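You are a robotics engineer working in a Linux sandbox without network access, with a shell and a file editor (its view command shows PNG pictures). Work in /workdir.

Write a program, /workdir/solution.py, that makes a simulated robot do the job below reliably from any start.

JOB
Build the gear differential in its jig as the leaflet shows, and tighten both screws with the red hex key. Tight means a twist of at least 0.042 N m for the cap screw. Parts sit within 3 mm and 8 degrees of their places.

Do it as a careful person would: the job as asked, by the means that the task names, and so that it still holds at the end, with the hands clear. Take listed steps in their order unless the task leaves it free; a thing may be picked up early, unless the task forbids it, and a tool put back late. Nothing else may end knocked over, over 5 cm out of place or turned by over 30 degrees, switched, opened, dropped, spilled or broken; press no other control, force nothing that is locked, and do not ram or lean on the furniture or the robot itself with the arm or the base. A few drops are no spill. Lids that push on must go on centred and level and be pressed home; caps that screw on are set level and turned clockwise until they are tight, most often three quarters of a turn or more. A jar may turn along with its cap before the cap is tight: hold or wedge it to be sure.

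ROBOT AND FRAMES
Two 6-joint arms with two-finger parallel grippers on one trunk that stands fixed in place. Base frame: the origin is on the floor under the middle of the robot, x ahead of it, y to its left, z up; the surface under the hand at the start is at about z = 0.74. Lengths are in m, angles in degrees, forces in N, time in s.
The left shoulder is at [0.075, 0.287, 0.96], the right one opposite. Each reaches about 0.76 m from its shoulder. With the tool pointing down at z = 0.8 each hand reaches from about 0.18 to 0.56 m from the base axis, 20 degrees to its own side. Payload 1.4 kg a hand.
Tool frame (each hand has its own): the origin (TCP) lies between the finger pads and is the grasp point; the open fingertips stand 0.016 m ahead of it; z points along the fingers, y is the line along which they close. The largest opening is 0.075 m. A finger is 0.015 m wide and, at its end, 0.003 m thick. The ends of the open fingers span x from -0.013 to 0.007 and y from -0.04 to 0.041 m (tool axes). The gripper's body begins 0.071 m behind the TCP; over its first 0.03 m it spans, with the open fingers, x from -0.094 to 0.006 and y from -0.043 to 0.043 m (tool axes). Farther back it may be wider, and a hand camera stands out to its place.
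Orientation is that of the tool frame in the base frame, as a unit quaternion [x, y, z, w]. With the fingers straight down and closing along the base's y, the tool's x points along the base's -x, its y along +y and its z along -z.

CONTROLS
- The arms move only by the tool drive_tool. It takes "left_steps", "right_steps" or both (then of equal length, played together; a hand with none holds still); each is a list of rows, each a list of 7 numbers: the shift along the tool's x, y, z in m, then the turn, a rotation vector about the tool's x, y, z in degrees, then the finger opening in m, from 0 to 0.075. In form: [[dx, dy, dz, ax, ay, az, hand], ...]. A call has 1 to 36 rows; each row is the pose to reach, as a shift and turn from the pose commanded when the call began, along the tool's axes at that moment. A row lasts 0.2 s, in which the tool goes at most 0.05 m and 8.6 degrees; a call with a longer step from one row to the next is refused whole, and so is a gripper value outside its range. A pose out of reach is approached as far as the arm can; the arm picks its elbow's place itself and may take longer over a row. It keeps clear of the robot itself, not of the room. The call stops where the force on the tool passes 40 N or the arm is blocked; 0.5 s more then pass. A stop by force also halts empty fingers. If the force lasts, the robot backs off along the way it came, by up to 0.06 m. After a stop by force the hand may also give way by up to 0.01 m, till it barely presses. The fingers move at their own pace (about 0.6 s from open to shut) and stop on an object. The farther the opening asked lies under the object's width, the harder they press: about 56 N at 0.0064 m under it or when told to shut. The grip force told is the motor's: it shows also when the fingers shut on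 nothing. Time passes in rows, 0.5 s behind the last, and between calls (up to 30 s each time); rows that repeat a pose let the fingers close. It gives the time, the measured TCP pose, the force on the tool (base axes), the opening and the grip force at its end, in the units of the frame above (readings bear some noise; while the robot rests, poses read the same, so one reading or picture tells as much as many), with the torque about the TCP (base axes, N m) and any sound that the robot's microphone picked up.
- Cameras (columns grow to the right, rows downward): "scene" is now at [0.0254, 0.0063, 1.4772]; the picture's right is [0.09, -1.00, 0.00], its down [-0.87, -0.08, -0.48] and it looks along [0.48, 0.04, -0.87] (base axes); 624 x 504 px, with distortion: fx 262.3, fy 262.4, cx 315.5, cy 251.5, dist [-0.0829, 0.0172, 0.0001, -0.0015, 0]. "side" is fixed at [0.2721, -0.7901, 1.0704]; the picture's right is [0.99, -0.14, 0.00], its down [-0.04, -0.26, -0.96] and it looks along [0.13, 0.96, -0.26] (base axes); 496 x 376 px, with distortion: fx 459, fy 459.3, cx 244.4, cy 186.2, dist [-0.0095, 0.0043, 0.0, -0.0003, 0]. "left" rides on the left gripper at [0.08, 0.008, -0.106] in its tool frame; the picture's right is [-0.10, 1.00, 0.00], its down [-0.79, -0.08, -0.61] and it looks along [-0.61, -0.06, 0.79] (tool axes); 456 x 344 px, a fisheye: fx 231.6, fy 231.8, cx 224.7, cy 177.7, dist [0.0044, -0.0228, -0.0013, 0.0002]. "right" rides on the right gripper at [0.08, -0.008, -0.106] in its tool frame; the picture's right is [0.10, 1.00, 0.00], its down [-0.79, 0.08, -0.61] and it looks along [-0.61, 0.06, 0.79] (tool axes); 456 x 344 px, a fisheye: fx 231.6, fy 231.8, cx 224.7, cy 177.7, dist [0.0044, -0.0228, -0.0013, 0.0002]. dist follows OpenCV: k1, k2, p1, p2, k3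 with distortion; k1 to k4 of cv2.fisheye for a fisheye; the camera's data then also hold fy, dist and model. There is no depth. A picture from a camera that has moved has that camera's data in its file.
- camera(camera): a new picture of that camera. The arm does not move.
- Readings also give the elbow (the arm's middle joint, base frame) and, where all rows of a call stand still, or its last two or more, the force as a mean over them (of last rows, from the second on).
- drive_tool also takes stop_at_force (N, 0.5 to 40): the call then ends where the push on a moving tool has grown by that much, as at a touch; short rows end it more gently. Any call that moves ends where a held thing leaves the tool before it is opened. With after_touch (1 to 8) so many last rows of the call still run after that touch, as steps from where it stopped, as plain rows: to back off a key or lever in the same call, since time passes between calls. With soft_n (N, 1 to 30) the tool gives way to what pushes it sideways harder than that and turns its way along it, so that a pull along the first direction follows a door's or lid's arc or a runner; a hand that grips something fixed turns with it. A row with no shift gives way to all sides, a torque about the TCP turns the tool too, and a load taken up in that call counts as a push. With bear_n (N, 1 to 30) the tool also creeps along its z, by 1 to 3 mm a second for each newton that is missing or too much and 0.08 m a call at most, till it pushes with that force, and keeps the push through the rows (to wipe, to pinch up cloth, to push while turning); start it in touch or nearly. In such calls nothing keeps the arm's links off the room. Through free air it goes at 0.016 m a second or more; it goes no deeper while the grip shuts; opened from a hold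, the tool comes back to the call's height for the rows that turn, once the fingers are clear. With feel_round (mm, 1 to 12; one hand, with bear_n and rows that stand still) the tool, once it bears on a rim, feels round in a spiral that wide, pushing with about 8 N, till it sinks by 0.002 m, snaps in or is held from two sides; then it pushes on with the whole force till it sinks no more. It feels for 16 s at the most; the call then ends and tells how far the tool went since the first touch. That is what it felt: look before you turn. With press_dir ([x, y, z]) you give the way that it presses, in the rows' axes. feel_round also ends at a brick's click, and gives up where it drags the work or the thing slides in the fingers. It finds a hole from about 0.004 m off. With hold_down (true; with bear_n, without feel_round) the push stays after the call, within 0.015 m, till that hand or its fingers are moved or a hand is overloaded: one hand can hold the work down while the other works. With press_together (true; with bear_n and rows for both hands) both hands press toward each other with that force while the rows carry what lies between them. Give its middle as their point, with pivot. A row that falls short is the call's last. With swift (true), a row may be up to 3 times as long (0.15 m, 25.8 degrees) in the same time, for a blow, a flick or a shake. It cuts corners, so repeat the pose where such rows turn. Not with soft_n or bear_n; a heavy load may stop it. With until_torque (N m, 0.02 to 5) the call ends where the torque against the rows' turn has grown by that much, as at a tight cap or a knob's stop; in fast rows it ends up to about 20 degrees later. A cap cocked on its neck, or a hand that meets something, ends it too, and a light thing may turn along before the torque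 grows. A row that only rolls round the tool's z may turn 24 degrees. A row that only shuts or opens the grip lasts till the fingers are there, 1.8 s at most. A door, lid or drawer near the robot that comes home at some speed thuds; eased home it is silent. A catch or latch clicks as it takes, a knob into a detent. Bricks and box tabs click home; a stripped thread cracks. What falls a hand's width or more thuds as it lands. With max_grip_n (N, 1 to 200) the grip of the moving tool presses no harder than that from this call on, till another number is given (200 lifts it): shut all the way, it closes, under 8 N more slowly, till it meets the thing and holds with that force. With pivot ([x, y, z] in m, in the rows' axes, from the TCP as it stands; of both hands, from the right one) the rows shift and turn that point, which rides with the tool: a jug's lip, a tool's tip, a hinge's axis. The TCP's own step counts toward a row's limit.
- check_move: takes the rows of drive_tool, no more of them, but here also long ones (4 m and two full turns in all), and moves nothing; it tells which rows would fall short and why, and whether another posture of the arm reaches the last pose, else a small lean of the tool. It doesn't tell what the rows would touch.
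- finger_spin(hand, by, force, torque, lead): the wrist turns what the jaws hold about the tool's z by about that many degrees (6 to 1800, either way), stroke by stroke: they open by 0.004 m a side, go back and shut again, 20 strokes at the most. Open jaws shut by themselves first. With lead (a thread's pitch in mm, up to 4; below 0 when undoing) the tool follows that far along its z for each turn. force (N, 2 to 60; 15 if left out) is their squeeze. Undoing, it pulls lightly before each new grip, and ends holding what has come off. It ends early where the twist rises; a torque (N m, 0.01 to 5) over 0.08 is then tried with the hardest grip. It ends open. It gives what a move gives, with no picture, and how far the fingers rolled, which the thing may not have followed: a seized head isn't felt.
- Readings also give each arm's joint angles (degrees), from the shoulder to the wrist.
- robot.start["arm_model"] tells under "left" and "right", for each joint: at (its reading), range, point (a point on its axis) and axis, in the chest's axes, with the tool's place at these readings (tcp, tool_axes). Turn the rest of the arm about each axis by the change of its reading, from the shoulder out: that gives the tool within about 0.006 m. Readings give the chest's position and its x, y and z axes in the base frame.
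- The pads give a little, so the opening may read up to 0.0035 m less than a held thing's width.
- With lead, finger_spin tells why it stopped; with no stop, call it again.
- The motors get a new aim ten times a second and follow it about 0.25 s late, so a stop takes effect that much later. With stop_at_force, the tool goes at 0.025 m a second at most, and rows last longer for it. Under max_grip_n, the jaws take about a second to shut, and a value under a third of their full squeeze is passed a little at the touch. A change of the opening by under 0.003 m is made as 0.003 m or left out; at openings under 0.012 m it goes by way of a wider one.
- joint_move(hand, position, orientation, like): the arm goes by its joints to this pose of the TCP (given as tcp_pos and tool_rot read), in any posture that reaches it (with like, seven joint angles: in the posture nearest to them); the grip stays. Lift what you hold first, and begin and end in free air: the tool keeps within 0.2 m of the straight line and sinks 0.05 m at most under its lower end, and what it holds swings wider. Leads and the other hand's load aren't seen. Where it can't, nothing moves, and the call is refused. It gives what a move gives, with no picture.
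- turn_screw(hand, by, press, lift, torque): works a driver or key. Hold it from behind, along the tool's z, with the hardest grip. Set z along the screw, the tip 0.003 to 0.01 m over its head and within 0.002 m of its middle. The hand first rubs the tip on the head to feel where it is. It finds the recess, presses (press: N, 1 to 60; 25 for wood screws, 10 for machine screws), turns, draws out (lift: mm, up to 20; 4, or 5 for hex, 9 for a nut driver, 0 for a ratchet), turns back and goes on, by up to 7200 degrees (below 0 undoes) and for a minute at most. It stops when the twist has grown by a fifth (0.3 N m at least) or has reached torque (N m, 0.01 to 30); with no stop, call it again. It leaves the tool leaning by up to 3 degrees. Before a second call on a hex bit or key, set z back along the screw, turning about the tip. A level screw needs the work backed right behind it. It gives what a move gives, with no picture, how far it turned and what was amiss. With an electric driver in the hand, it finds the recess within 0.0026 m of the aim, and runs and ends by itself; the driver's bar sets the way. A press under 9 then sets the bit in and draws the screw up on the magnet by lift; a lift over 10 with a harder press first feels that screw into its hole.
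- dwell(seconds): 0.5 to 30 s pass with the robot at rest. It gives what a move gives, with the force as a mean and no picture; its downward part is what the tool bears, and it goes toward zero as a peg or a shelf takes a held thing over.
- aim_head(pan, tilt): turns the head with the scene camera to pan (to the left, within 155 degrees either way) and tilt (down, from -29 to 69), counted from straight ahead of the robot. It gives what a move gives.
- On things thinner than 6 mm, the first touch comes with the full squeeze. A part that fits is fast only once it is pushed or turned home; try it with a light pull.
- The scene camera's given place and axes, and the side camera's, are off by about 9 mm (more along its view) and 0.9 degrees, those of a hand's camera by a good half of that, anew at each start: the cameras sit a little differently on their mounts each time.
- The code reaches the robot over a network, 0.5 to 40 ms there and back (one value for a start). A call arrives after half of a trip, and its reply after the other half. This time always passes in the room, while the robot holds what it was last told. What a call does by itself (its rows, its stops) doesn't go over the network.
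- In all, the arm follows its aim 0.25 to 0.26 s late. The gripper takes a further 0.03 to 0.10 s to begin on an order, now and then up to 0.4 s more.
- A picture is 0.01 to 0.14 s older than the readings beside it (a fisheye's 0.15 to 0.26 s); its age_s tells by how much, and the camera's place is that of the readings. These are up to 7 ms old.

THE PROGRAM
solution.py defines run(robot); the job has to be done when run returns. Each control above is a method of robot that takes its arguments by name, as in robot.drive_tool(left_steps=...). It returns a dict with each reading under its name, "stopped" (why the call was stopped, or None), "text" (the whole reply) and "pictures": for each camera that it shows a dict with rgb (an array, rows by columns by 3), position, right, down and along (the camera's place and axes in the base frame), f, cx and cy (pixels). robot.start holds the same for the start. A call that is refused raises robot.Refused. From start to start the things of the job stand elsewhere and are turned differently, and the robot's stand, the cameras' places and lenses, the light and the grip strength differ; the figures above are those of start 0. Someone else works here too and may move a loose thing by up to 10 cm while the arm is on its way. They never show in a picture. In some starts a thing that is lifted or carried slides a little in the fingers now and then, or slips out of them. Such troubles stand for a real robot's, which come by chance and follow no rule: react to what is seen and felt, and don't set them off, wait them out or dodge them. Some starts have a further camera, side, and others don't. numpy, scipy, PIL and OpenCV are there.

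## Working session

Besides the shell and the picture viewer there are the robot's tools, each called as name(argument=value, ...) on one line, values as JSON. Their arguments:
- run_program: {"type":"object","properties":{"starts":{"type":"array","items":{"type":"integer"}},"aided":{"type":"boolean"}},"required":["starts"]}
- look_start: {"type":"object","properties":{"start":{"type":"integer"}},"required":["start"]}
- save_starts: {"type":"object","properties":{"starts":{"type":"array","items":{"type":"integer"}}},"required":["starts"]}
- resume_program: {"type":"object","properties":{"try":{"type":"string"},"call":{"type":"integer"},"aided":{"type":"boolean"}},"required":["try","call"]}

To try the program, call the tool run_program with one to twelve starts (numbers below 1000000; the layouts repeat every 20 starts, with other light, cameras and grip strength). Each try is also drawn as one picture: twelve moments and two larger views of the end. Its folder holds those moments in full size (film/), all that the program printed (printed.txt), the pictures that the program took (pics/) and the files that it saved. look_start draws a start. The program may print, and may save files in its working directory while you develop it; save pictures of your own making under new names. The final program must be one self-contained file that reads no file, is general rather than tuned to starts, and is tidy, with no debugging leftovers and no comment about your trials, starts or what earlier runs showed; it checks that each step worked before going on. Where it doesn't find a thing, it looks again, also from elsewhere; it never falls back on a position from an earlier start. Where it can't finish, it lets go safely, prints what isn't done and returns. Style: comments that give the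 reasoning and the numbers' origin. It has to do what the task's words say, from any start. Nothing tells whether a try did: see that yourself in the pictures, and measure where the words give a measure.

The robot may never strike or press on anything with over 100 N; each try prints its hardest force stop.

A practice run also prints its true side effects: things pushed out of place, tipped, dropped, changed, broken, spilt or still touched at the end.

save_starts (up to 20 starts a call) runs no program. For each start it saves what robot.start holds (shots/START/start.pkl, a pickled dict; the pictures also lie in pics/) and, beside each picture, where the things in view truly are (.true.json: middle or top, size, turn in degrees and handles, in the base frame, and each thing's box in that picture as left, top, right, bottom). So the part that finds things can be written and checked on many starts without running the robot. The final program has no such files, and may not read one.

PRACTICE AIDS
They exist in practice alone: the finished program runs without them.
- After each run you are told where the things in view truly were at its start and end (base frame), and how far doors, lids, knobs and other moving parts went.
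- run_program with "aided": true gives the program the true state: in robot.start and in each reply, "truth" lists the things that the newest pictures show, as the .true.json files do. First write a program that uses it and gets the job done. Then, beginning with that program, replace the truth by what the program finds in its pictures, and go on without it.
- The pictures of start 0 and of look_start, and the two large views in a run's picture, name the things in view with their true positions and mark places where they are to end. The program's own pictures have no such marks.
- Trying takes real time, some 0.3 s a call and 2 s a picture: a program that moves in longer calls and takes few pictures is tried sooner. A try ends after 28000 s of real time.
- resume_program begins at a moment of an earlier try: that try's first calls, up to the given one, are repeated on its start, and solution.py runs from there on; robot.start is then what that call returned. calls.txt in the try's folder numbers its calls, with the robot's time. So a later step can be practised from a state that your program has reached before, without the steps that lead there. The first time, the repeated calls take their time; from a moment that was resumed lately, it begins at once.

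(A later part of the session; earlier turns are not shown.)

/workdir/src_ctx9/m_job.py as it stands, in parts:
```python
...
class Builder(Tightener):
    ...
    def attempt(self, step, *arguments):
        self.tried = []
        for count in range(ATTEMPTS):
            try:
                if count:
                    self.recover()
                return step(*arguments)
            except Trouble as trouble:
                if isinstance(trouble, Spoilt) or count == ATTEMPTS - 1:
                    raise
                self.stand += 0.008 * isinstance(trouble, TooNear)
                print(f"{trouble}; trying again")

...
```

run_program(starts=[100,102,103,104,106,109,111,113,118,119], aided=true)

```text
start 100: the program crashed; ended at 2600 s after 1569 calls; force stops 0; side effects: dif key is still touched; picture: runs/037_start100/film.png
truly, at the start (base frame, m): differential case middle [0.248, 0.132, 0.762], turned 120.0 degrees; sun gear middle [0.38, 0.352, 0.759], turned 91.0 degrees; planet cross middle [0.464, 0.134, 0.751], turned -44.0 degrees; sun gear middle [0.418, 0.265, 0.767], turned -86.0 degrees; gasket middle [0.289, -0.126, 0.758], turned -90.0 degrees; ring gear middle [0.464, -0.109, 0.75], turned -40.0 degrees; hub bearing middle [0.276, -0.196, 0.76], turned -90.0 degrees; drive cup middle [0.322, 0.218, 0.759], turned -171.0 degrees; cap screw middle [0.391, -0.162, 0.757], turned 123.0 degrees; cap screw middle [0.303, -0.295, 0.749], turned -140.0 degrees; red hex key middle [0.389, -0.218, 0.795], turned -90.0 degrees; flange board middle [0.334, -0.171, 0.762], turned -90.0 degrees; differential jig middle [0.355, 0.02, 0.761], turned -90.0 degrees; gear board middle [0.366, 0.206, 0.759], turned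 -86.0 degrees; differential leaflet middle [0.668, -0.021, 0.873], turned -77.0 degrees
truly, at the end (base frame, m): differential case middle [0.355, 0.02, 0.791], turned 89.0 degrees; sun gear middle [0.355, 0.02, 0.777], turned 47.0 degrees; planet cross middle [0.355, 0.02, 0.8], turned -46.0 degrees; sun gear middle [0.355, 0.02, 0.823], turned -168.0 degrees; gasket middle [0.355, 0.02, 0.808], turned -91.0 degrees; ring gear middle [0.355, 0.02, 0.819], turned -92.0 degrees; hub bearing middle [0.276, -0.196, 0.76], turned -90.0 degrees; drive cup middle [0.322, 0.218, 0.759], turned -171.0 degrees; cap screw middle [0.355, 0.042, 0.81], turned 99.0 degrees; cap screw middle [0.354, -0.002, 0.813], turned -83.0 degrees; red hex key middle [0.354, -0.002, 0.867], turned -109.0 degrees; differential jig middle [0.355, 0.02, 0.761], turned -90.0 degrees; flange board middle [0.334, -0.171, 0.762], turned -90.0 degrees; gear board middle [0.366, 0.206, 0.759], turned -87.0 degrees; differential leaflet middle [0.668, -0.021, 0.873], turned -77.0 degrees
Traceback (most recent call last):
  File "solution.py", line 2838, in run
    try: _run(Rec(robot))
         ~~~~^^^^^^^^^^^^
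  File "solution.py", line 2722, in run
    builder.build()
    ~~~~~~~~~~~~~^^
  File "solution.py", line 2697, in build
    self.attempt(*step)
    ~~~~~~~~~~~~^^^^^^^
  File "solution.py", line 2829, in _attempt
    try: return _att(self,step,*a)
                ~~~~^^^^^^^^^^^^^^
  File "solution.py", line 2684, in attempt
    return step(*arguments)
  File "solution.py", line 2635, in tighten
    misses, patience = (0, 3) if self.stroke(hand, name, angle, ends[1] - LEEWAY / 2) else (misses, 0)
                                 ~~~~~~~~~~~^^^^^^^^^^^^^^^^^^^^^^^^^^^^^^^^^^^^^^^^^
  File "solution.py", line 2594, in stroke
    hand.press_round(self.keyed(hand, tip, angle), tip, 0, -step, 4)
    ~~~~~~~~~~~~~~~~^^^^^^^^^^^^^^^^^^^^^^^^^^^^^^^^^^^^^^^^^^^^^^^^
  File "solution.py", line 1085, in press_round
    self.play(commands + commands[-1:])
    ~~~~~~~~~^^^^^^^^^^^^^^^^^^^^^^^^^^
  File "solution.py", line 947, in play
    reply = self.call("drive_tool", **{self.name + "_steps": np.array(rows).tolist()})
  File "solution.py", line 918, in call
    reply = getattr(self.robot, control)(**arguments)
  File "solution.py", line 2756, in f
    s.n+=1;s.put(name,k,r)
           ~~~~~^^^^^^^^^^
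  File "solution.py", line 2843, in _put2
    if s.t>2600: print('DEV ABORT');raise SystemError('too long')
                                    ^^^^^^^^^^^^^^^^^^^^^^^^^^^^^
SystemError: too long

start 102: the program crashed; ended at 2605 s after 1622 calls; force stops 0; side effects: dif key is still touched; picture: runs/037_start102/film.png
truly, at the start (base frame, m): differential case middle [0.256, 0.288, 0.762], turned 46.0 degrees; sun gear middle [0.346, 0.262, 0.767], turned 3.0 degrees; planet cross middle [0.399, 0.152, 0.758], turned 133.0 degrees; sun gear middle [0.4, 0.225, 0.767], turned -94.0 degrees; gasket middle [0.316, -0.203, 0.758], turned -88.0 degrees; ring gear middle [0.431, -0.202, 0.758], turned 43.0 degrees; hub bearing middle [0.305, -0.273, 0.76], turned -88.0 degrees; drive cup middle [0.235, 0.178, 0.748], turned -96.0 degrees; cap screw middle [0.378, -0.14, 0.749], turned -110.0 degrees; cap screw middle [0.319, -0.322, 0.757], turned 89.0 degrees; gear board middle [0.342, 0.174, 0.759], turned -94.0 degrees; red hex key middle [0.419, -0.292, 0.795], turned -88.0 degrees; differential jig middle [0.355, -0.03, 0.761], turned -90.0 degrees; flange board middle [0.362, -0.246, 0.762], turned -88.0 degrees; differential leaflet middle [0.658, -0.021, 0.873], turned -85.0 degrees
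truly, at the end (base frame, m): differential case middle [0.355, -0.03, 0.791], turned 91.0 degrees; sun gear middle [0.355, -0.03, 0.777], turned -19.0 degrees; planet cross middle [0.355, -0.03, 0.8], turned 46.0 degrees; sun gear middle [0.355, -0.03, 0.823], turned -114.0 degrees; gasket middle [0.355, -0.03, 0.808], turned -89.0 degrees; ring gear middle [0.355, -0.03, 0.819], turned 0.0 degrees; hub bearing middle [0.305, -0.273, 0.76], turned -88.0 degrees; drive cup middle [0.235, 0.178, 0.748], turned -96.0 degrees; cap screw middle [0.355, -0.052, 0.814], turned -29.0 degrees; cap screw middle [0.355, -0.008, 0.81], turned -164.0 degrees; red hex key middle [0.354, -0.053, 0.874], turned 130.0 degrees; differential jig middle [0.355, -0.03, 0.761], turned -90.0 degrees; flange board middle [0.362, -0.246, 0.762], turned -88.0 degrees; gear board middle [0.342, 0.174, 0.759], turned -94.0 degrees; differential leaflet middle [0.658, -0.021, 0.873], turned -85.0 degrees
Traceback (most recent call last):
  File "solution.py", line 2838, in run
    try: _run(Rec(robot))
         ~~~~^^^^^^^^^^^^
  File "solution.py", line 2722, in run
    builder.build()
    ~~~~~~~~~~~~~^^
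  File "solution.py", line 2697, in build
    self.attempt(*step)
    ~~~~~~~~~~~~^^^^^^^
  File "solution.py", line 2829, in _attempt
    try: return _att(self,step,*a)
                ~~~~^^^^^^^^^^^^^^
  File "solution.py", line 2684, in attempt
    return step(*arguments)
  File "solution.py", line 2628, in tighten
    off = self.feel(hand, name, shift, angle, ends)
  File "solution.py", line 2560, in feel
    self.swing(hand, aim() + (height + 0.003) * Z, angle, ends)
    ~~~~~~~~~~^^^^^^^^^^^^^^^^^^^^^^^^^^^^^^^^^^^^^^^^^^^^^^^^^
  File "solution.py", line 2522, in swing
    hand.glide(hand.follow(self.keyed(hand, tip, between) for between in angles), 0.04)
    ~~~~~~~~~~^^^^^^^^^^^^^^^^^^^^^^^^^^^^^^^^^^^^^^^^^^^^^^^^^^^^^^^^^^^^^^^^^^^^^^^^^
  File "solution.py", line 997, in glide
    reply = self.play(commands + commands[-1:] * 2 + [path[-1]])
  File "solution.py", line 947, in play
    reply = self.call("drive_tool", **{self.name + "_steps": np.array(rows).tolist()})
  File "solution.py", line 918, in call
    reply = getattr(self.robot, control)(**arguments)
  File "solution.py", line 2756, in f
    s.n+=1;s.put(name,k,r)
           ~~~~~^^^^^^^^^^
  File "solution.py", line 2843, in _put2
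    if s.t>2600: print('DEV ABORT');raise SystemError('too long')
                                    ^^^^^^^^^^^^^^^^^^^^^^^^^^^^^
SystemError: too long

start 103: the program ran to its end; ended at 2516 s after 1512 calls; force stops 0; side effects: none; picture: runs/037_start103/film.png
truly, at the start (base frame, m): differential case middle [0.3, 0.126, 0.77], turned -84.0 degrees; sun gear middle [0.355, 0.226, 0.767], turned 13.0 degrees; planet cross middle [0.421, 0.083, 0.755], turned 15.0 degrees; sun gear middle [0.416, 0.23, 0.767], turned -78.0 degrees; gasket middle [0.321, -0.171, 0.758], turned -95.0 degrees; ring gear middle [0.461, -0.141, 0.756], turned 44.0 degrees; hub bearing middle [0.302, -0.24, 0.76], turned -95.0 degrees; drive cup middle [0.373, 0.162, 0.759], turned 102.0 degrees; cap screw middle [0.421, -0.343, 0.749], turned 178.0 degrees; cap screw middle [0.285, -0.352, 0.749], turned 102.0 degrees; red hex key middle [0.413, -0.272, 0.795], turned -95.0 degrees; differential jig middle [0.355, -0.03, 0.761], turned -90.0 degrees; flange board middle [0.362, -0.22, 0.762], turned -95.0 degrees; gear board middle [0.374, 0.165, 0.759], turned -78.0 degrees; differential leaflet middle [0.681, -0.066, 0.873], turned -91.0 degrees
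truly, at the end (base frame, m): differential case middle [0.355, -0.03, 0.791], turned -91.0 degrees; sun gear middle [0.355, -0.03, 0.777], turned 12.0 degrees; planet cross middle [0.355, -0.029, 0.8], turned -45.0 degrees; sun gear middle [0.355, -0.029, 0.823], turned -60.0 degrees; gasket middle [0.355, -0.03, 0.808], turned -90.0 degrees; ring gear middle [0.355, -0.029, 0.819], turned 89.0 degrees; hub bearing middle [0.355, -0.029, 0.821], turned -34.0 degrees; drive cup middle [0.355, -0.029, 0.84], turned 35.0 degrees; cap screw middle [0.355, -0.052, 0.81], turned 67.0 degrees; cap screw middle [0.355, -0.007, 0.81], turned 133.0 degrees; red hex key middle [0.413, -0.271, 0.795], turned -94.0 degrees; flange board middle [0.362, -0.22, 0.762], turned -95.0 degrees; gear board middle [0.374, 0.165, 0.759], turned -78.0 degrees

start 104: the program ran to its end; ended at 1126 s after 565 calls; force stops 0; side effects: none; picture: runs/037_start104/film.png
truly, at the start (base frame, m): differential case middle [0.435, 0.044, 0.766], turned 11.0 degrees; sun gear middle [0.466, 0.32, 0.759], turned -108.0 degrees; planet cross middle [0.546, 0.165, 0.755], turned -80.0 degrees; sun gear middle [0.548, 0.23, 0.767], turned -90.0 degrees; gasket middle [0.444, -0.2, 0.758], turned -89.0 degrees; ring gear middle [0.565, -0.153, 0.758], turned -15.0 degrees; hub bearing middle [0.432, -0.27, 0.76], turned -89.0 degrees; drive cup middle [0.386, 0.223, 0.748], turned 90.0 degrees; cap screw middle [0.45, -0.157, 0.757], turned 169.0 degrees; cap screw middle [0.514, -0.363, 0.749], turned -110.0 degrees; red hex key middle [0.545, -0.292, 0.795], turned -89.0 degrees; flange board middle [0.49, -0.244, 0.762], turned -89.0 degrees; differential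 jig middle [0.505, -0.03, 0.761], turned -90.0 degrees; gear board middle [0.493, 0.175, 0.759], turned -90.0 degrees
truly, at the end (base frame, m): differential case middle [0.505, -0.03, 0.791], turned -90.0 degrees; sun gear middle [0.505, -0.031, 0.777], turned -132.0 degrees; planet cross middle [0.505, -0.031, 0.8], turned -135.0 degrees; sun gear middle [0.505, -0.03, 0.823], turned -124.0 degrees; gasket middle [0.505, -0.03, 0.808], turned -90.0 degrees; ring gear middle [0.505, -0.031, 0.819], turned 90.0 degrees; hub bearing middle [0.432, -0.27, 0.76], turned -89.0 degrees; drive cup middle [0.386, 0.223, 0.748], turned 90.0 degrees; cap screw middle [0.505, -0.053, 0.815], turned 157.0 degrees; cap screw middle [0.505, -0.008, 0.815], turned -81.0 degrees; red hex key middle [0.546, -0.292, 0.795], turned -85.0 degrees; flange board middle [0.49, -0.244, 0.762], turned -89.0 degrees; gear board middle [0.493, 0.175, 0.759], turned -90.0 degrees

start 106: the program ran to its end; ended at 438 s after 176 calls; force stops 0; side effects: none; picture: runs/037_start106/film.png
truly, at the start (base frame, m): differential case middle [0.421, 0.207, 0.766], turned -177.0 degrees; sun gear middle [0.435, 0.484, 0.759], turned -30.0 degrees; planet cross middle [0.414, 0.356, 0.755], turned 26.0 degrees; sun gear middle [0.499, 0.377, 0.767], turned -92.0 degrees; gasket middle [0.416, -0.052, 0.758], turned -93.0 degrees; ring gear middle [0.555, -0.064, 0.758], turned -60.0 degrees; hub bearing middle [0.399, -0.122, 0.76], turned -93.0 degrees; drive cup middle [0.518, 0.431, 0.748], turned -5.0 degrees; cap screw middle [0.545, 0.017, 0.749], turned -79.0 degrees; cap screw middle [0.417, -0.171, 0.757], turned 25.0 degrees; towel tray middle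 [0.375, -0.695, 0.755], turned -90.0 degrees; red hex key middle [0.511, -0.151, 0.795], turned -93.0 degrees; gear board middle [0.442, 0.324, 0.759], turned -92.0 degrees; flange board middle [0.458, -0.1, 0.762], turned -93.0 degrees
truly, at the end (base frame, m): differential case middle [0.455, 0.12, 0.791], turned 90.0 degrees; sun gear middle [0.409, 0.447, 0.759], turned -75.0 degrees; planet cross middle [0.414, 0.356, 0.755], turned 26.0 degrees; sun gear middle [0.499, 0.377, 0.767], turned -92.0 degrees; gasket middle [0.416, -0.052, 0.758], turned -93.0 degrees; ring gear middle [0.555, -0.064, 0.758], turned -60.0 degrees; hub bearing middle [0.399, -0.122, 0.76], turned -93.0 degrees; drive cup middle [0.518, 0.431, 0.748], turned -5.0 degrees; cap screw middle [0.545, 0.017, 0.749], turned -79.0 degrees; cap screw middle [0.417, -0.171, 0.757], turned 25.0 degrees; gear board middle [0.442, 0.324, 0.759], turned -92.0 degrees; towel tray middle [0.375, -0.695, 0.755], turned -90.0 degrees; red hex key middle [0.511, -0.151, 0.795], turned -93.0 degrees; differential jig middle [0.455, 0.12, 0.761], turned -90.0 degrees

start 109: the program ran to its end; ended at 1626 s after 653 calls; force stops 0; side effects: none; picture: runs/037_start109/film.png
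truly, at the start (base frame, m): differential case middle [0.451, 0.243, 0.77], turned 177.0 degrees; sun gear middle [0.429, 0.458, 0.759], turned 26.0 degrees; planet cross middle [0.547, 0.288, 0.751], turned 134.0 degrees; sun gear middle [0.516, 0.363, 0.767], turned -98.0 degrees; gasket middle [0.409, -0.063, 0.758], turned -82.0 degrees; ring gear middle [0.553, -0.008, 0.756], turned 63.0 degrees; hub bearing middle [0.406, -0.134, 0.76], turned -82.0 degrees; drive cup middle [0.501, 0.433, 0.751], turned 112.0 degrees; cap screw middle [0.407, -0.187, 0.757], turned -10.0 degrees; differential jig middle [0.455, 0.12, 0.761], turned -90.0 degrees; red hex key middle [0.521, -0.141, 0.795], turned -82.0 degrees; flange board middle [0.46, -0.101, 0.762], turned -82.0 degrees; gear board middle [0.453, 0.317, 0.759], turned -98.0 degrees; differential leaflet middle [0.735, 0.198, 0.873], turned -84.0 degrees
truly, at the end (base frame, m): differential case middle [0.455, 0.12, 0.791], turned 90.0 degrees; sun gear middle [0.455, 0.12, 0.777], turned 26.0 degrees; planet cross middle [0.454, 0.12, 0.8], turned -135.0 degrees; sun gear middle [0.516, 0.363, 0.767], turned -98.0 degrees; gasket middle [0.409, -0.063, 0.758], turned -82.0 degrees; ring gear middle [0.582, 0.074, 0.75], turned 82.0 degrees; hub bearing middle [0.406, -0.134, 0.76], turned -82.0 degrees; drive cup middle [0.501, 0.433, 0.751], turned 112.0 degrees; cap screw middle [0.494, -0.075, 0.757], turned 143.0 degrees; gear board middle [0.453, 0.317, 0.759], turned -98.0 degrees; towel tray middle [0.375, -0.695, 0.755], turned -90.0 degrees; red hex key middle [0.521, -0.141, 0.795], turned -82.0 degrees; differential jig middle [0.455, 0.12, 0.761], turned -90.0 degrees; flange board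 middle [0.46, -0.101, 0.762], turned -82.0 degrees

start 111: the program crashed; ended at 1272 s after 715 calls; force stops 0; side effects: dif key is still touched; picture: runs/037_start111/film.png
truly, at the start (base frame, m): differential case middle [0.302, 0.193, 0.77], turned 41.0 degrees; sun gear middle [0.311, 0.279, 0.759], turned 84.0 degrees; planet cross middle [0.386, 0.173, 0.755], turned 20.0 degrees; sun gear middle [0.41, 0.235, 0.767], turned -90.0 degrees; gasket middle [0.321, -0.2, 0.758], turned -89.0 degrees; ring gear middle [0.459, -0.165, 0.757], turned 76.0 degrees; hub bearing middle [0.309, -0.27, 0.76], turned -89.0 degrees; drive cup middle [0.323, 0.072, 0.748], turned -179.0 degrees; cap screw middle [0.37, -0.379, 0.749], turned -41.0 degrees; red hex key middle [0.422, -0.291, 0.795], turned -89.0 degrees; flange board middle [0.367, -0.244, 0.762], turned -89.0 degrees; gear board middle [0.355, 0.18, 0.759], turned -90.0 degrees; differential jig middle [0.355, -0.03, 0.761], turned -90.0 degrees; differential leaflet middle [0.68, -0.005, 0.873], turned -106.0 degrees
truly, at the end (base frame, m): differential case middle [0.355, -0.035, 0.798], turned 90.0 degrees; sun gear middle [0.355, -0.031, 0.785], turned 101.0 degrees; planet cross middle [0.355, -0.039, 0.806], turned 44.0 degrees; sun gear middle [0.355, -0.045, 0.828], turned 162.0 degrees; gasket middle [0.355, -0.04, 0.814], turned -90.0 degrees; ring gear middle [0.355, -0.044, 0.825], turned 90.0 degrees; hub bearing middle [0.309, -0.27, 0.76], turned -89.0 degrees; drive cup middle [0.323, 0.072, 0.748], turned -179.0 degrees; cap screw middle [0.355, -0.064, 0.814], turned 173.0 degrees; cap screw middle [0.355, -0.02, 0.823], turned 25.0 degrees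; red hex key middle [0.356, -0.055, 0.879], turned 94.0 degrees; differential jig middle [0.355, -0.03, 0.761], turned -90.0 degrees; flange board middle [0.367, -0.244, 0.762], turned -89.0 degrees; gear board middle [0.355, 0.18, 0.759], turned -90.0 degrees; differential leaflet middle [0.68, -0.005, 0.873], turned -106.0 degrees
Traceback (most recent call last):
  File "solution.py", line 2838, in run
    try: _run(Rec(robot))
         ~~~~^^^^^^^^^^^^
  File "solution.py", line 2722, in run
    builder.build()
    ~~~~~~~~~~~~~^^
  File "solution.py", line 2697, in build
    self.attempt(*step)
    ~~~~~~~~~~~~^^^^^^^
  File "solution.py", line 2829, in _attempt
    try: return _att(self,step,*a)
                ~~~~^^^^^^^^^^^^^^
  File "solution.py", line 2684, in attempt
    return step(*arguments)
  File "solution.py", line 2625, in tighten
    thread.head[2] += max(-2 * MM, self.feel(hand, name, rim, ends[0] - SIXTH / 2, ends, 5 * MM)[2])
                                   ~~~~~~~~~^^^^^^^^^^^^^^^^^^^^^^^^^^^^^^^^^^^^^^^^^^^^^^^^^^^^
  File "solution.py", line 2561, in feel
    self.line_up(hand, lambda: self.keyed(hand, aim(), angle), np.zeros(3),
    ~~~~~~~~~~~~^^^^^^^^^^^^^^^^^^^^^^^^^^^^^^^^^^^^^^^^^^^^^^^^^^^^^^^^^^^
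  File "solution.py", line 2258, in line_up
    self.watch(hand)
    ~~~~~~~~~~^^^^^^
  File "solution.py", line 2113, in watch
    view = self.look(hand)
  File "solution.py", line 1203, in look
    dev_look(self, hand, view, wanted)  #dev
    ~~~~~~~~^^^^^^^^^^^^^^^^^^^^^^^^^^
  File "solution.py", line 2804, in dev_look
    f=view.last[k];o.append('%s %.2f'%(k,v)+(' %s v%.1f m%.0f'%((f[0]*SC).round(1),f[1],f[2]) if any(t.name==k for t in wanted) or f[2]>25 else ''))
                                                                                                                                   ~^^^
TypeError: 'NoneType' object is not subscriptable

start 113: the program ran to its end; ended at 247 s after 58 calls; force stops 0; side effects: none; picture: runs/037_start113/film.png
truly, at the start (base frame, m): differential case middle [0.229, 0.267, 0.762], turned -95.0 degrees; sun gear middle [0.321, 0.251, 0.767], turned -110.0 degrees; planet cross middle [0.381, 0.085, 0.751], turned 65.0 degrees; sun gear middle [0.401, 0.233, 0.767], turned -92.0 degrees; gasket middle [0.291, -0.18, 0.758], turned -88.0 degrees; ring gear middle [0.397, -0.141, 0.758], turned -78.0 degrees; hub bearing middle [0.281, -0.251, 0.76], turned -88.0 degrees; drive cup middle [0.458, 0.278, 0.751], turned -44.0 degrees; cap screw middle [0.265, -0.316, 0.757], turned -145.0 degrees; red hex key middle [0.395, -0.269, 0.795], turned -88.0 degrees; differential jig middle [0.355, -0.03, 0.761], turned -90.0 degrees; flange board middle [0.338, -0.224, 0.762], turned -88.0 degrees; gear board middle [0.345, 0.179, 0.759], turned -92.0 degrees; differential leaflet middle [0.651, -0.046, 0.873], turned -103.0 degrees
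truly, at the end (base frame, m): differential case middle [0.229, 0.267, 0.762], turned -95.0 degrees; sun gear middle [0.321, 0.251, 0.767], turned -110.0 degrees; planet cross middle [0.381, 0.085, 0.751], turned 65.0 degrees; sun gear middle [0.401, 0.233, 0.767], turned -92.0 degrees; gasket middle [0.291, -0.18, 0.758], turned -88.0 degrees; ring gear middle [0.397, -0.141, 0.758], turned -78.0 degrees; hub bearing middle [0.281, -0.251, 0.76], turned -88.0 degrees; drive cup middle [0.458, 0.278, 0.751], turned -44.0 degrees; cap screw middle [0.265, -0.316, 0.757], turned -145.0 degrees; red hex key middle [0.395, -0.269, 0.795], turned -88.0 degrees; flange board middle [0.338, -0.224, 0.762], turned -88.0 degrees; gear board middle [0.345, 0.179, 0.759], turned -92.0 degrees

start 118: the program crashed; ended at 2601 s after 1577 calls; force stops 0; side effects: dif key is still touched; picture: runs/037_start118/film.png
truly, at the start (base frame, m): differential case middle [0.455, 0.051, 0.767], turned -175.0 degrees; sun gear middle [0.501, 0.231, 0.767], turned -167.0 degrees; planet cross middle [0.612, 0.137, 0.748], turned -29.0 degrees; sun gear middle [0.56, 0.235, 0.767], turned -90.0 degrees; gasket middle [0.41, -0.182, 0.758], turned -89.0 degrees; ring gear middle [0.527, -0.171, 0.758], turned -116.0 degrees; hub bearing middle [0.398, -0.252, 0.76], turned -89.0 degrees; drive cup middle [0.554, 0.103, 0.759], turned -158.0 degrees; cap screw middle [0.587, -0.287, 0.749], turned -13.0 degrees; cap screw middle [0.443, -0.308, 0.757], turned -104.0 degrees; red hex key middle [0.512, -0.273, 0.795], turned -89.0 degrees; flange board middle [0.456, -0.226, 0.762], turned -89.0 degrees; differential jig middle [0.505, -0.03, 0.761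], turned -90.0 degrees; gear board middle [0.505, 0.18, 0.759], turned -90.0 degrees
truly, at the end (base frame, m): differential case middle [0.505, -0.03, 0.791], turned -89.0 degrees; sun gear middle [0.504, -0.03, 0.777], turned -150.0 degrees; planet cross middle [0.504, -0.03, 0.8], turned -44.0 degrees; sun gear middle [0.505, -0.03, 0.823], turned -113.0 degrees; gasket middle [0.505, -0.03, 0.808], turned -179.0 degrees; ring gear middle [0.505, -0.03, 0.819], turned -89.0 degrees; hub bearing middle [0.408, -0.256, 0.76], turned -97.0 degrees; drive cup middle [0.554, 0.103, 0.759], turned -158.0 degrees; cap screw middle [0.505, -0.052, 0.815], turned 49.0 degrees; cap screw middle [0.505, -0.008, 0.811], turned 116.0 degrees; red hex key middle [0.506, -0.008, 0.869], turned -87.0 degrees; differential jig middle [0.505, -0.03, 0.761], turned -90.0 degrees; gear board middle [0.505, 0.18, 0.759], turned -90.0 degrees; flange board middle [0.465, -0.227, 0.762], turned -86.0 degrees; differential leaflet middle [0.804, -0.047, 0.873], turned -87.0 degrees
Traceback (most recent call last):
  File "solution.py", line 2838, in run
    try: _run(Rec(robot))
         ~~~~^^^^^^^^^^^^
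  File "solution.py", line 2722, in run
    builder.build()
    ~~~~~~~~~~~~~^^
  File "solution.py", line 2697, in build
    self.attempt(*step)
    ~~~~~~~~~~~~^^^^^^^
  File "solution.py", line 2829, in _attempt
    try: return _att(self,step,*a)
                ~~~~^^^^^^^^^^^^^^
  File "solution.py", line 2684, in attempt
    return step(*arguments)
  File "solution.py", line 2628, in tighten
    off = self.feel(hand, name, shift, angle, ends)
  File "solution.py", line 2561, in feel
    self.line_up(hand, lambda: self.keyed(hand, aim(), angle), np.zeros(3),
    ~~~~~~~~~~~~^^^^^^^^^^^^^^^^^^^^^^^^^^^^^^^^^^^^^^^^^^^^^^^^^^^^^^^^^^^
  File "solution.py", line 2263, in line_up
    hand.settle(lifted(goal(), way * height / way[2]), point + way * height / way[2], allow)
    ~~~~~~~~~~~^^^^^^^^^^^^^^^^^^^^^^^^^^^^^^^^^^^^^^^^^^^^^^^^^^^^^^^^^^^^^^^^^^^^^^^^^^^^^
  File "solution.py", line 1052, in settle
    self.inch(best[1])
    ~~~~~~~~~^^^^^^^^^
  File "solution.py", line 1022, in inch
    self.play([before + np.where(rows > i, kick, step) for i in range(rows[step != 0].max() + 2)])
    ~~~~~~~~~^^^^^^^^^^^^^^^^^^^^^^^^^^^^^^^^^^^^^^^^^^^^^^^^^^^^^^^^^^^^^^^^^^^^^^^^^^^^^^^^^^^^^
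  File "solution.py", line 947, in play
    reply = self.call("drive_tool", **{self.name + "_steps": np.array(rows).tolist()})
  File "solution.py", line 918, in call
    reply = getattr(self.robot, control)(**arguments)
  File "solution.py", line 2756, in f
    s.n+=1;s.put(name,k,r)
           ~~~~~^^^^^^^^^^
  File "solution.py", line 2843, in _put2
    if s.t>2600: print('DEV ABORT');raise SystemError('too long')
                                    ^^^^^^^^^^^^^^^^^^^^^^^^^^^^^
SystemError: too long

start 119: the program ran to its end; ended at 2349 s after 1261 calls; force stops 0; side effects: none; picture: runs/037_start119/film.png
truly, at the start (base frame, m): differential case middle [0.259, 0.27, 0.77], turned -31.0 degrees; sun gear middle [0.36, 0.36, 0.767], turned 87.0 degrees; planet cross middle [0.391, 0.24, 0.755], turned 105.0 degrees; sun gear middle [0.407, 0.316, 0.767], turned -102.0 degrees; gasket middle [0.281, -0.082, 0.758], turned -91.0 degrees; ring gear middle [0.373, -0.047, 0.758], turned -97.0 degrees; hub bearing middle [0.267, -0.152, 0.76], turned -91.0 degrees; drive cup middle [0.304, 0.166, 0.748], turned -17.0 degrees; cap screw middle [0.456, -0.145, 0.749], turned 72.0 degrees; cap screw middle [0.354, -0.289, 0.749], turned 167.0 degrees; red hex key middle [0.38, -0.176, 0.795], turned -91.0 degrees; flange board middle [0.326, -0.128, 0.762], turned -91.0 degrees; gear board middle [0.341, 0.274, 0.759], turned -102.0 degrees; differential jig middle [0.355, 0.07, 0.761], turned -90.0 degrees; differential leaflet middle [0.667, 0.061, 0.873], turned -77.0 degrees
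truly, at the end (base frame, m): differential case middle [0.355, 0.07, 0.791], turned -89.0 degrees; sun gear middle [0.354, 0.07, 0.777], turned 43.0 degrees; planet cross middle [0.355, 0.07, 0.8], turned 45.0 degrees; sun gear middle [0.354, 0.069, 0.823], turned -149.0 degrees; gasket middle [0.354, 0.07, 0.808], turned -90.0 degrees; ring gear middle [0.354, 0.07, 0.819], turned 1.0 degrees; hub bearing middle [0.267, -0.152, 0.76], turned -91.0 degrees; drive cup middle [0.304, 0.166, 0.748], turned -17.0 degrees; cap screw middle [0.354, 0.092, 0.813], turned -72.0 degrees; cap screw middle [0.355, 0.048, 0.815], turned 107.0 degrees; gear board middle [0.341, 0.274, 0.759], turned -102.0 degrees; towel tray middle [0.275, -0.745, 0.755], turned -90.0 degrees; flange board middle [0.326, -0.128, 0.762], turned -91.0 degrees; differential jig middle [0.355, 0.07, 0.761], turned -90.0 degrees
```

```bash
cd /workdir; for s in 100 102 103 104 106 109 111 113 118 119; do echo "#### $s"; grep -E "CHECKPOINT|trying again|SKIPPED|Stopped|REFUSED|BAD|SLIP|BOARD" runs/037_start$s/out.txt | sed 's/=== CHECKPOINT //; s/ call [0-9]* t / /; s/ real.*//; s/; trying again/ (again)/' | cut -c1-170 | tr '\n' '|' | cut -c1-1500; echo; done
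```

```text
#### 100
stock 151.6|case 250.4|lower sun 309.0|cross 413.9|the upper sun is no longer where it was (again)|upper sun 579.5|gasket 659.2|ring 729.0|first screw 896.3|second screw 994.0|the first screw does not get tight (again)|first screw tight 1917.6|the key has no room to turn the second screw (again)|

#### 102
stock 61.6|case 159.2|lower sun 231.7|   watch 0.52 0.75 [ 0.2 -0.1 -2.6 -0.1  0.7 -1.4] (np.int64(284), np.float64(0.5528169014084507)) SLIP|cross 331.4|  THING upper sun found 0.65 [360.1 204.  766. ] tilt 166 yaw -58 | truth [-0.1  4.   1. ] tilt 180 yaw -85 BAD|upper sun 476.6|gasket 552.9|stopped in row 8 (right hand): the held thing left the tool; the commanded pose is now the measured one (again)|ring 681.0|first screw 768.7|second screw 866.2|first screw tight 2477.3|

#### 103
  THING second screw found 0.97 [ 420.9 -342.9  747.7] tilt 8 yaw -1 | truth [ 0.1 -0.1  1.3] tilt 0 yaw 178 BAD|stock 65.3|case 165.6|lower sun 230.8|stopped in row 7 (right hand): the held thing left the tool; the commanded pose is now the measured one (again)|   watch 0.39 0.58 [ 2.6  2.9 -1.5  0.2 -0.2  0.9] (np.int64(459), np.float64(0.6013071895424836)) SLIP|stopped in row 6 (right hand): the held thing left the tool; the commanded pose is now the measured one (again)|cross 461.4|upper sun 556.1|gasket 647.0|ring 727.2|   watch 0.51 0.81 [ 0.4  1.9 -0.7  5.6 -0.2 -0. ] (np.int64(373), np.float64(0.7801608579088471)) SLIP|first screw 1018.3|second screw 1107.8|first screw tight 1687.4|second screw tight 2284.2|key back 2328.5|bearing 2410.4|cup 2508.5|

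#### 104
stock 63.6|case 236.4|lower sun 350.1|cross 413.4|upper sun 467.0|gasket 537.7|stopped in row 9 (right hand): the held thing left the tool; the commanded pose is now the measured one (again)|ring 729.7|first screw 811.4|second screw 884.1|no grip on the key reaches the screws (again)|no grip on the key reaches the screws (again)|no grip on the key reaches the screws (again)|SKIPPED ('first screw',) no grip on the key reaches the screws|first screw tight 967.8|no grip on the key reaches the screws (again)|no grip on the key reaches the screws (again)|no grip on the key reaches the screws (again)|SKIPPED ('second screw',) no grip on the key reaches the screws|second screw tight 1045.7|no grip on the key (again)|no grip on the key (again)|no grip on the key (again)|Stopped, as no grip on the key. Not done: key back, bearing, cup|

#### 106
  THING upper sun found 0.80 [497.6 376.3 765.9] tilt 170 yaw -179 | truth [1.4 0.7 1.1] tilt 180 yaw -92 BAD|stock 158.4|case 327.1|  THING lower sun found 0.64 [406.8 448.1 762.2] tilt 165 yaw -180 | truth [ 2.2 -1.1 -3.2] tilt 180 yaw -75 BAD|no grip on the lower sun (again)|no grip on the lower sun (again)|no grip on the lower sun (again)|Stopped, as no grip on the lower sun. Not done: lower sun, cross, upper sun, gasket, ring, first screw, second screw, first screw tight, second screw tight, key back, bea|

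#### 109
stock 159.3|case 248.2|lower sun 313.3|cross 450.4|  THING upper sun found 0.54 [581.4  63.4 749.3] tilt 74 yaw -15 | truth [-126.4   56.6   27.7] tilt 0 yaw 26 BAD|the upper sun was not found (again)|  THING upper sun found 0.53 [579.9  63.1 750.4] tilt 74 yaw -17 | truth [-124.9   56.9   26.6] tilt 0 yaw 26 BAD|  THING upper sun found 0.55 [583.2  63.6 749.2] tilt 74 yaw -13 | truth [-128.2   56.4   27.8] tilt 0 yaw 26 BAD|the upper sun was not found (again)|  THING upper sun found 0.56 [581.9  63.9 748.8] tilt 72 yaw -14 | truth [-126.9   56.1   28.2] tilt 0 yaw 26 BAD|  THING upper sun found 0.50 [580.2  63.3 750. ] tilt 74 yaw -10 | truth [-125.2   56.7   27. ] tilt 0 yaw 26 BAD|  THING upper sun found 0.57 [584.2  64.  749.2] tilt 74 yaw -15 | truth [-129.2   56.    27.8] tilt 0 yaw 26 BAD|the upper sun can't be made out (again)|  THING upper sun found 0.46 [558.9  49.5 761. ] tilt 21 yaw -3 | truth [-103.9   70.5   16. ] tilt 0 yaw 26 BAD|  THING upper sun found 0.49 [580.9  63.6 749.4] tilt 74 yaw -13 | truth [-125.9   56.4   27.6] tilt 0 yaw 26 BAD|  THING upper sun found 0.56 [580.9  62.9 750.3] tilt 72 yaw -7 | truth [-125.9   57.1   26.7] tilt 0 yaw 26 BAD|Stopped, as the upper sun can't be made out. Not done: upper sun, gasket, ring, first screw, second screw, first screw tight, second screw tight, key back, bearing, cup|

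#### 111
  THING lower sun found 0.64 [312.4 275.7 761. ] tilt 19 yaw 1 | truth [-1.4  3.3 -2. ] tilt 0 yaw 84 BAD|stock 65.3|case 182.2|   BOARD MOVED flange board [ 0.861 -3.72  -0.814 -0.201 -0.018  0.05 ]|   BOARD MOVED flange board [ 0.463 -2.361 -0.425 -0.058 -0.023 -0.075]|lower sun 263.0|cross 341.9|upper sun 420.2|gasket 497.3|ring 587.7|first screw 673.5|second screw 773.7|first screw tight 1183.2|

#### 113
stock 65.3|no grip on the case (again)|no grip on the case (again)|no grip on the case (again)|Stopped, as no grip on the case. Not done: case, lower sun, cross, upper sun, gasket, ring, first screw, second screw, first screw tight, second screw tight, key back, be|

#### 118
  THING second screw found 0.82 [ 586.9 -286.6  748.6] tilt 9 yaw 0 | truth [ 0.1 -0.4  0.4] tilt 0 yaw -13 BAD|stock 62.8|case 234.5|  THING lower sun placed [505.5 -30.4 777.2] tilt 0 yaw -30 | truth [-9.5  7.4 29.8] tilt 0 yaw 163 BAD|  THING lower sun placed [505.5 -30.4 777.2] tilt 0 yaw -30 | truth [-9.5  7.4 29.8] tilt 0 yaw 163 BAD|the lower sun does not sit right (again)|   watch 0.34 0.66 [-4.   1.5  0.1  3.1 10.8 -0.2] (np.int64(922), np.float64(0.8427331887201736)) SLIP|lower sun 427.6|  THING cross placed [505.4 -30.5 800. ] tilt 0 yaw 135 | truth [-4.4  3.5  9. ] tilt 27 yaw -39 BAD|  THING cross placed [505.4 -30.5 800. ] tilt 0 yaw 135 | truth [-4.4  3.5  9. ] tilt 27 yaw -39 BAD|the cross does not sit right (again)|cross 613.6|upper sun 673.4|gasket 747.6|ring 827.1|   watch 0.72 0.91 [ 0.9  1.7  0.3  7.  -3.7  0.2] (np.int64(222), np.float64(0.9459459459459459)) SLIP|the right arm can't reach there (again)|first screw 989.2|   watch 0.50 0.68 [-0.4  0.3  0.9  0.3 -0.  -0. ] (np.int64(402), np.float64(0.6741293532338308)) SLIP|   watch 0.29 0.49 [ 0.1  2.7  0.2  7.3 -0.1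  0.1] (np.int64(484), np.float64(0.7582644628099173)) SLIP|the right arm can't reach there (again)|   watch 0.65 0.84 [-0.5 -1.4 -0.9 -4.8  2.6  0. ] (np.int64(508), np.float64(0.6771653543307087)) SLIP|second screw 1229.6|  THING key found 0.68 [ 519.4 -272.1  793.6] tilt 10 yaw 91 | truth [-7.4 -0.9  1.4] tilt 0 yaw -89 BAD|

#### 119
  THING second screw found 0.85 [ 355.  -290.9  747.3] tilt 19 yaw -0 | truth [-1.   1.9  1.7] tilt 0 yaw 167 BAD|stock 148.0|case 261.7|lower sun 321.3|cross 397.6|upper sun 507.9|   watch 0.30 0.69 [ 0.2 -0.5  1.2 -2.2 -1.   0.1] (np.int64(504), np.float64(0.7321428571428571)) SLIP|gasket 646.4|the ring does not sit right (again)|ring 830.4|   watch 0.73 0.92 [ 0.5  0.4  0.8  1.6 -3.6  0. ] (np.int64(326), np.float64(0.7576687116564417)) SLIP|first screw 916.3|second screw 1011.0|the right arm can't reach there (again)|stopped in row 5 (right hand): the held thing left the tool; the commanded pose is now the measured one (again)|  THING key found 0.50 [538.2  80.5 757.7] tilt 98 yaw 4 | truth [  8.8  -5.5 -10.7] tilt 90 yaw 173 BAD|no grip on the key (again)|  THING key found 0.50 [538.2  82.9 757.7] tilt 94 yaw 4 | truth [  8.8  -7.9 -10.7] tilt 90 yaw 173 BAD|SKIPPED ('first screw',) no grip on the key|first screw tight 1831.2|  THING key found 0.56 [541.5  80.2 750.4] tilt 89 yaw 1 | truth [ 5.5 -5.2 -3.4] tilt 90 yaw 173 BAD|no grip on the key (again)|  THING key found 0.54 [546.6  81.6 753.1] tilt 90 yaw 169 | truth [ 0.4 -6.6 -6.1] tilt 90 yaw 173 BAD|  THING key found 0.67 [546.1  78.9 747.3] tilt 87 yaw -6 | truth [ 0.9 -3.9 -0.3] tilt 90 yaw 173 BAD|no grip on the key (again)|no grip on the key (again)|  THING key found 0.48 [553.   40.5 763.2] tilt 60 yaw 24 | truth [ -6.   34.5 -16.2] tilt 90 yaw 173 BAD|SKIPPED ('second screw',)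 no grip on the key|second screw t
```

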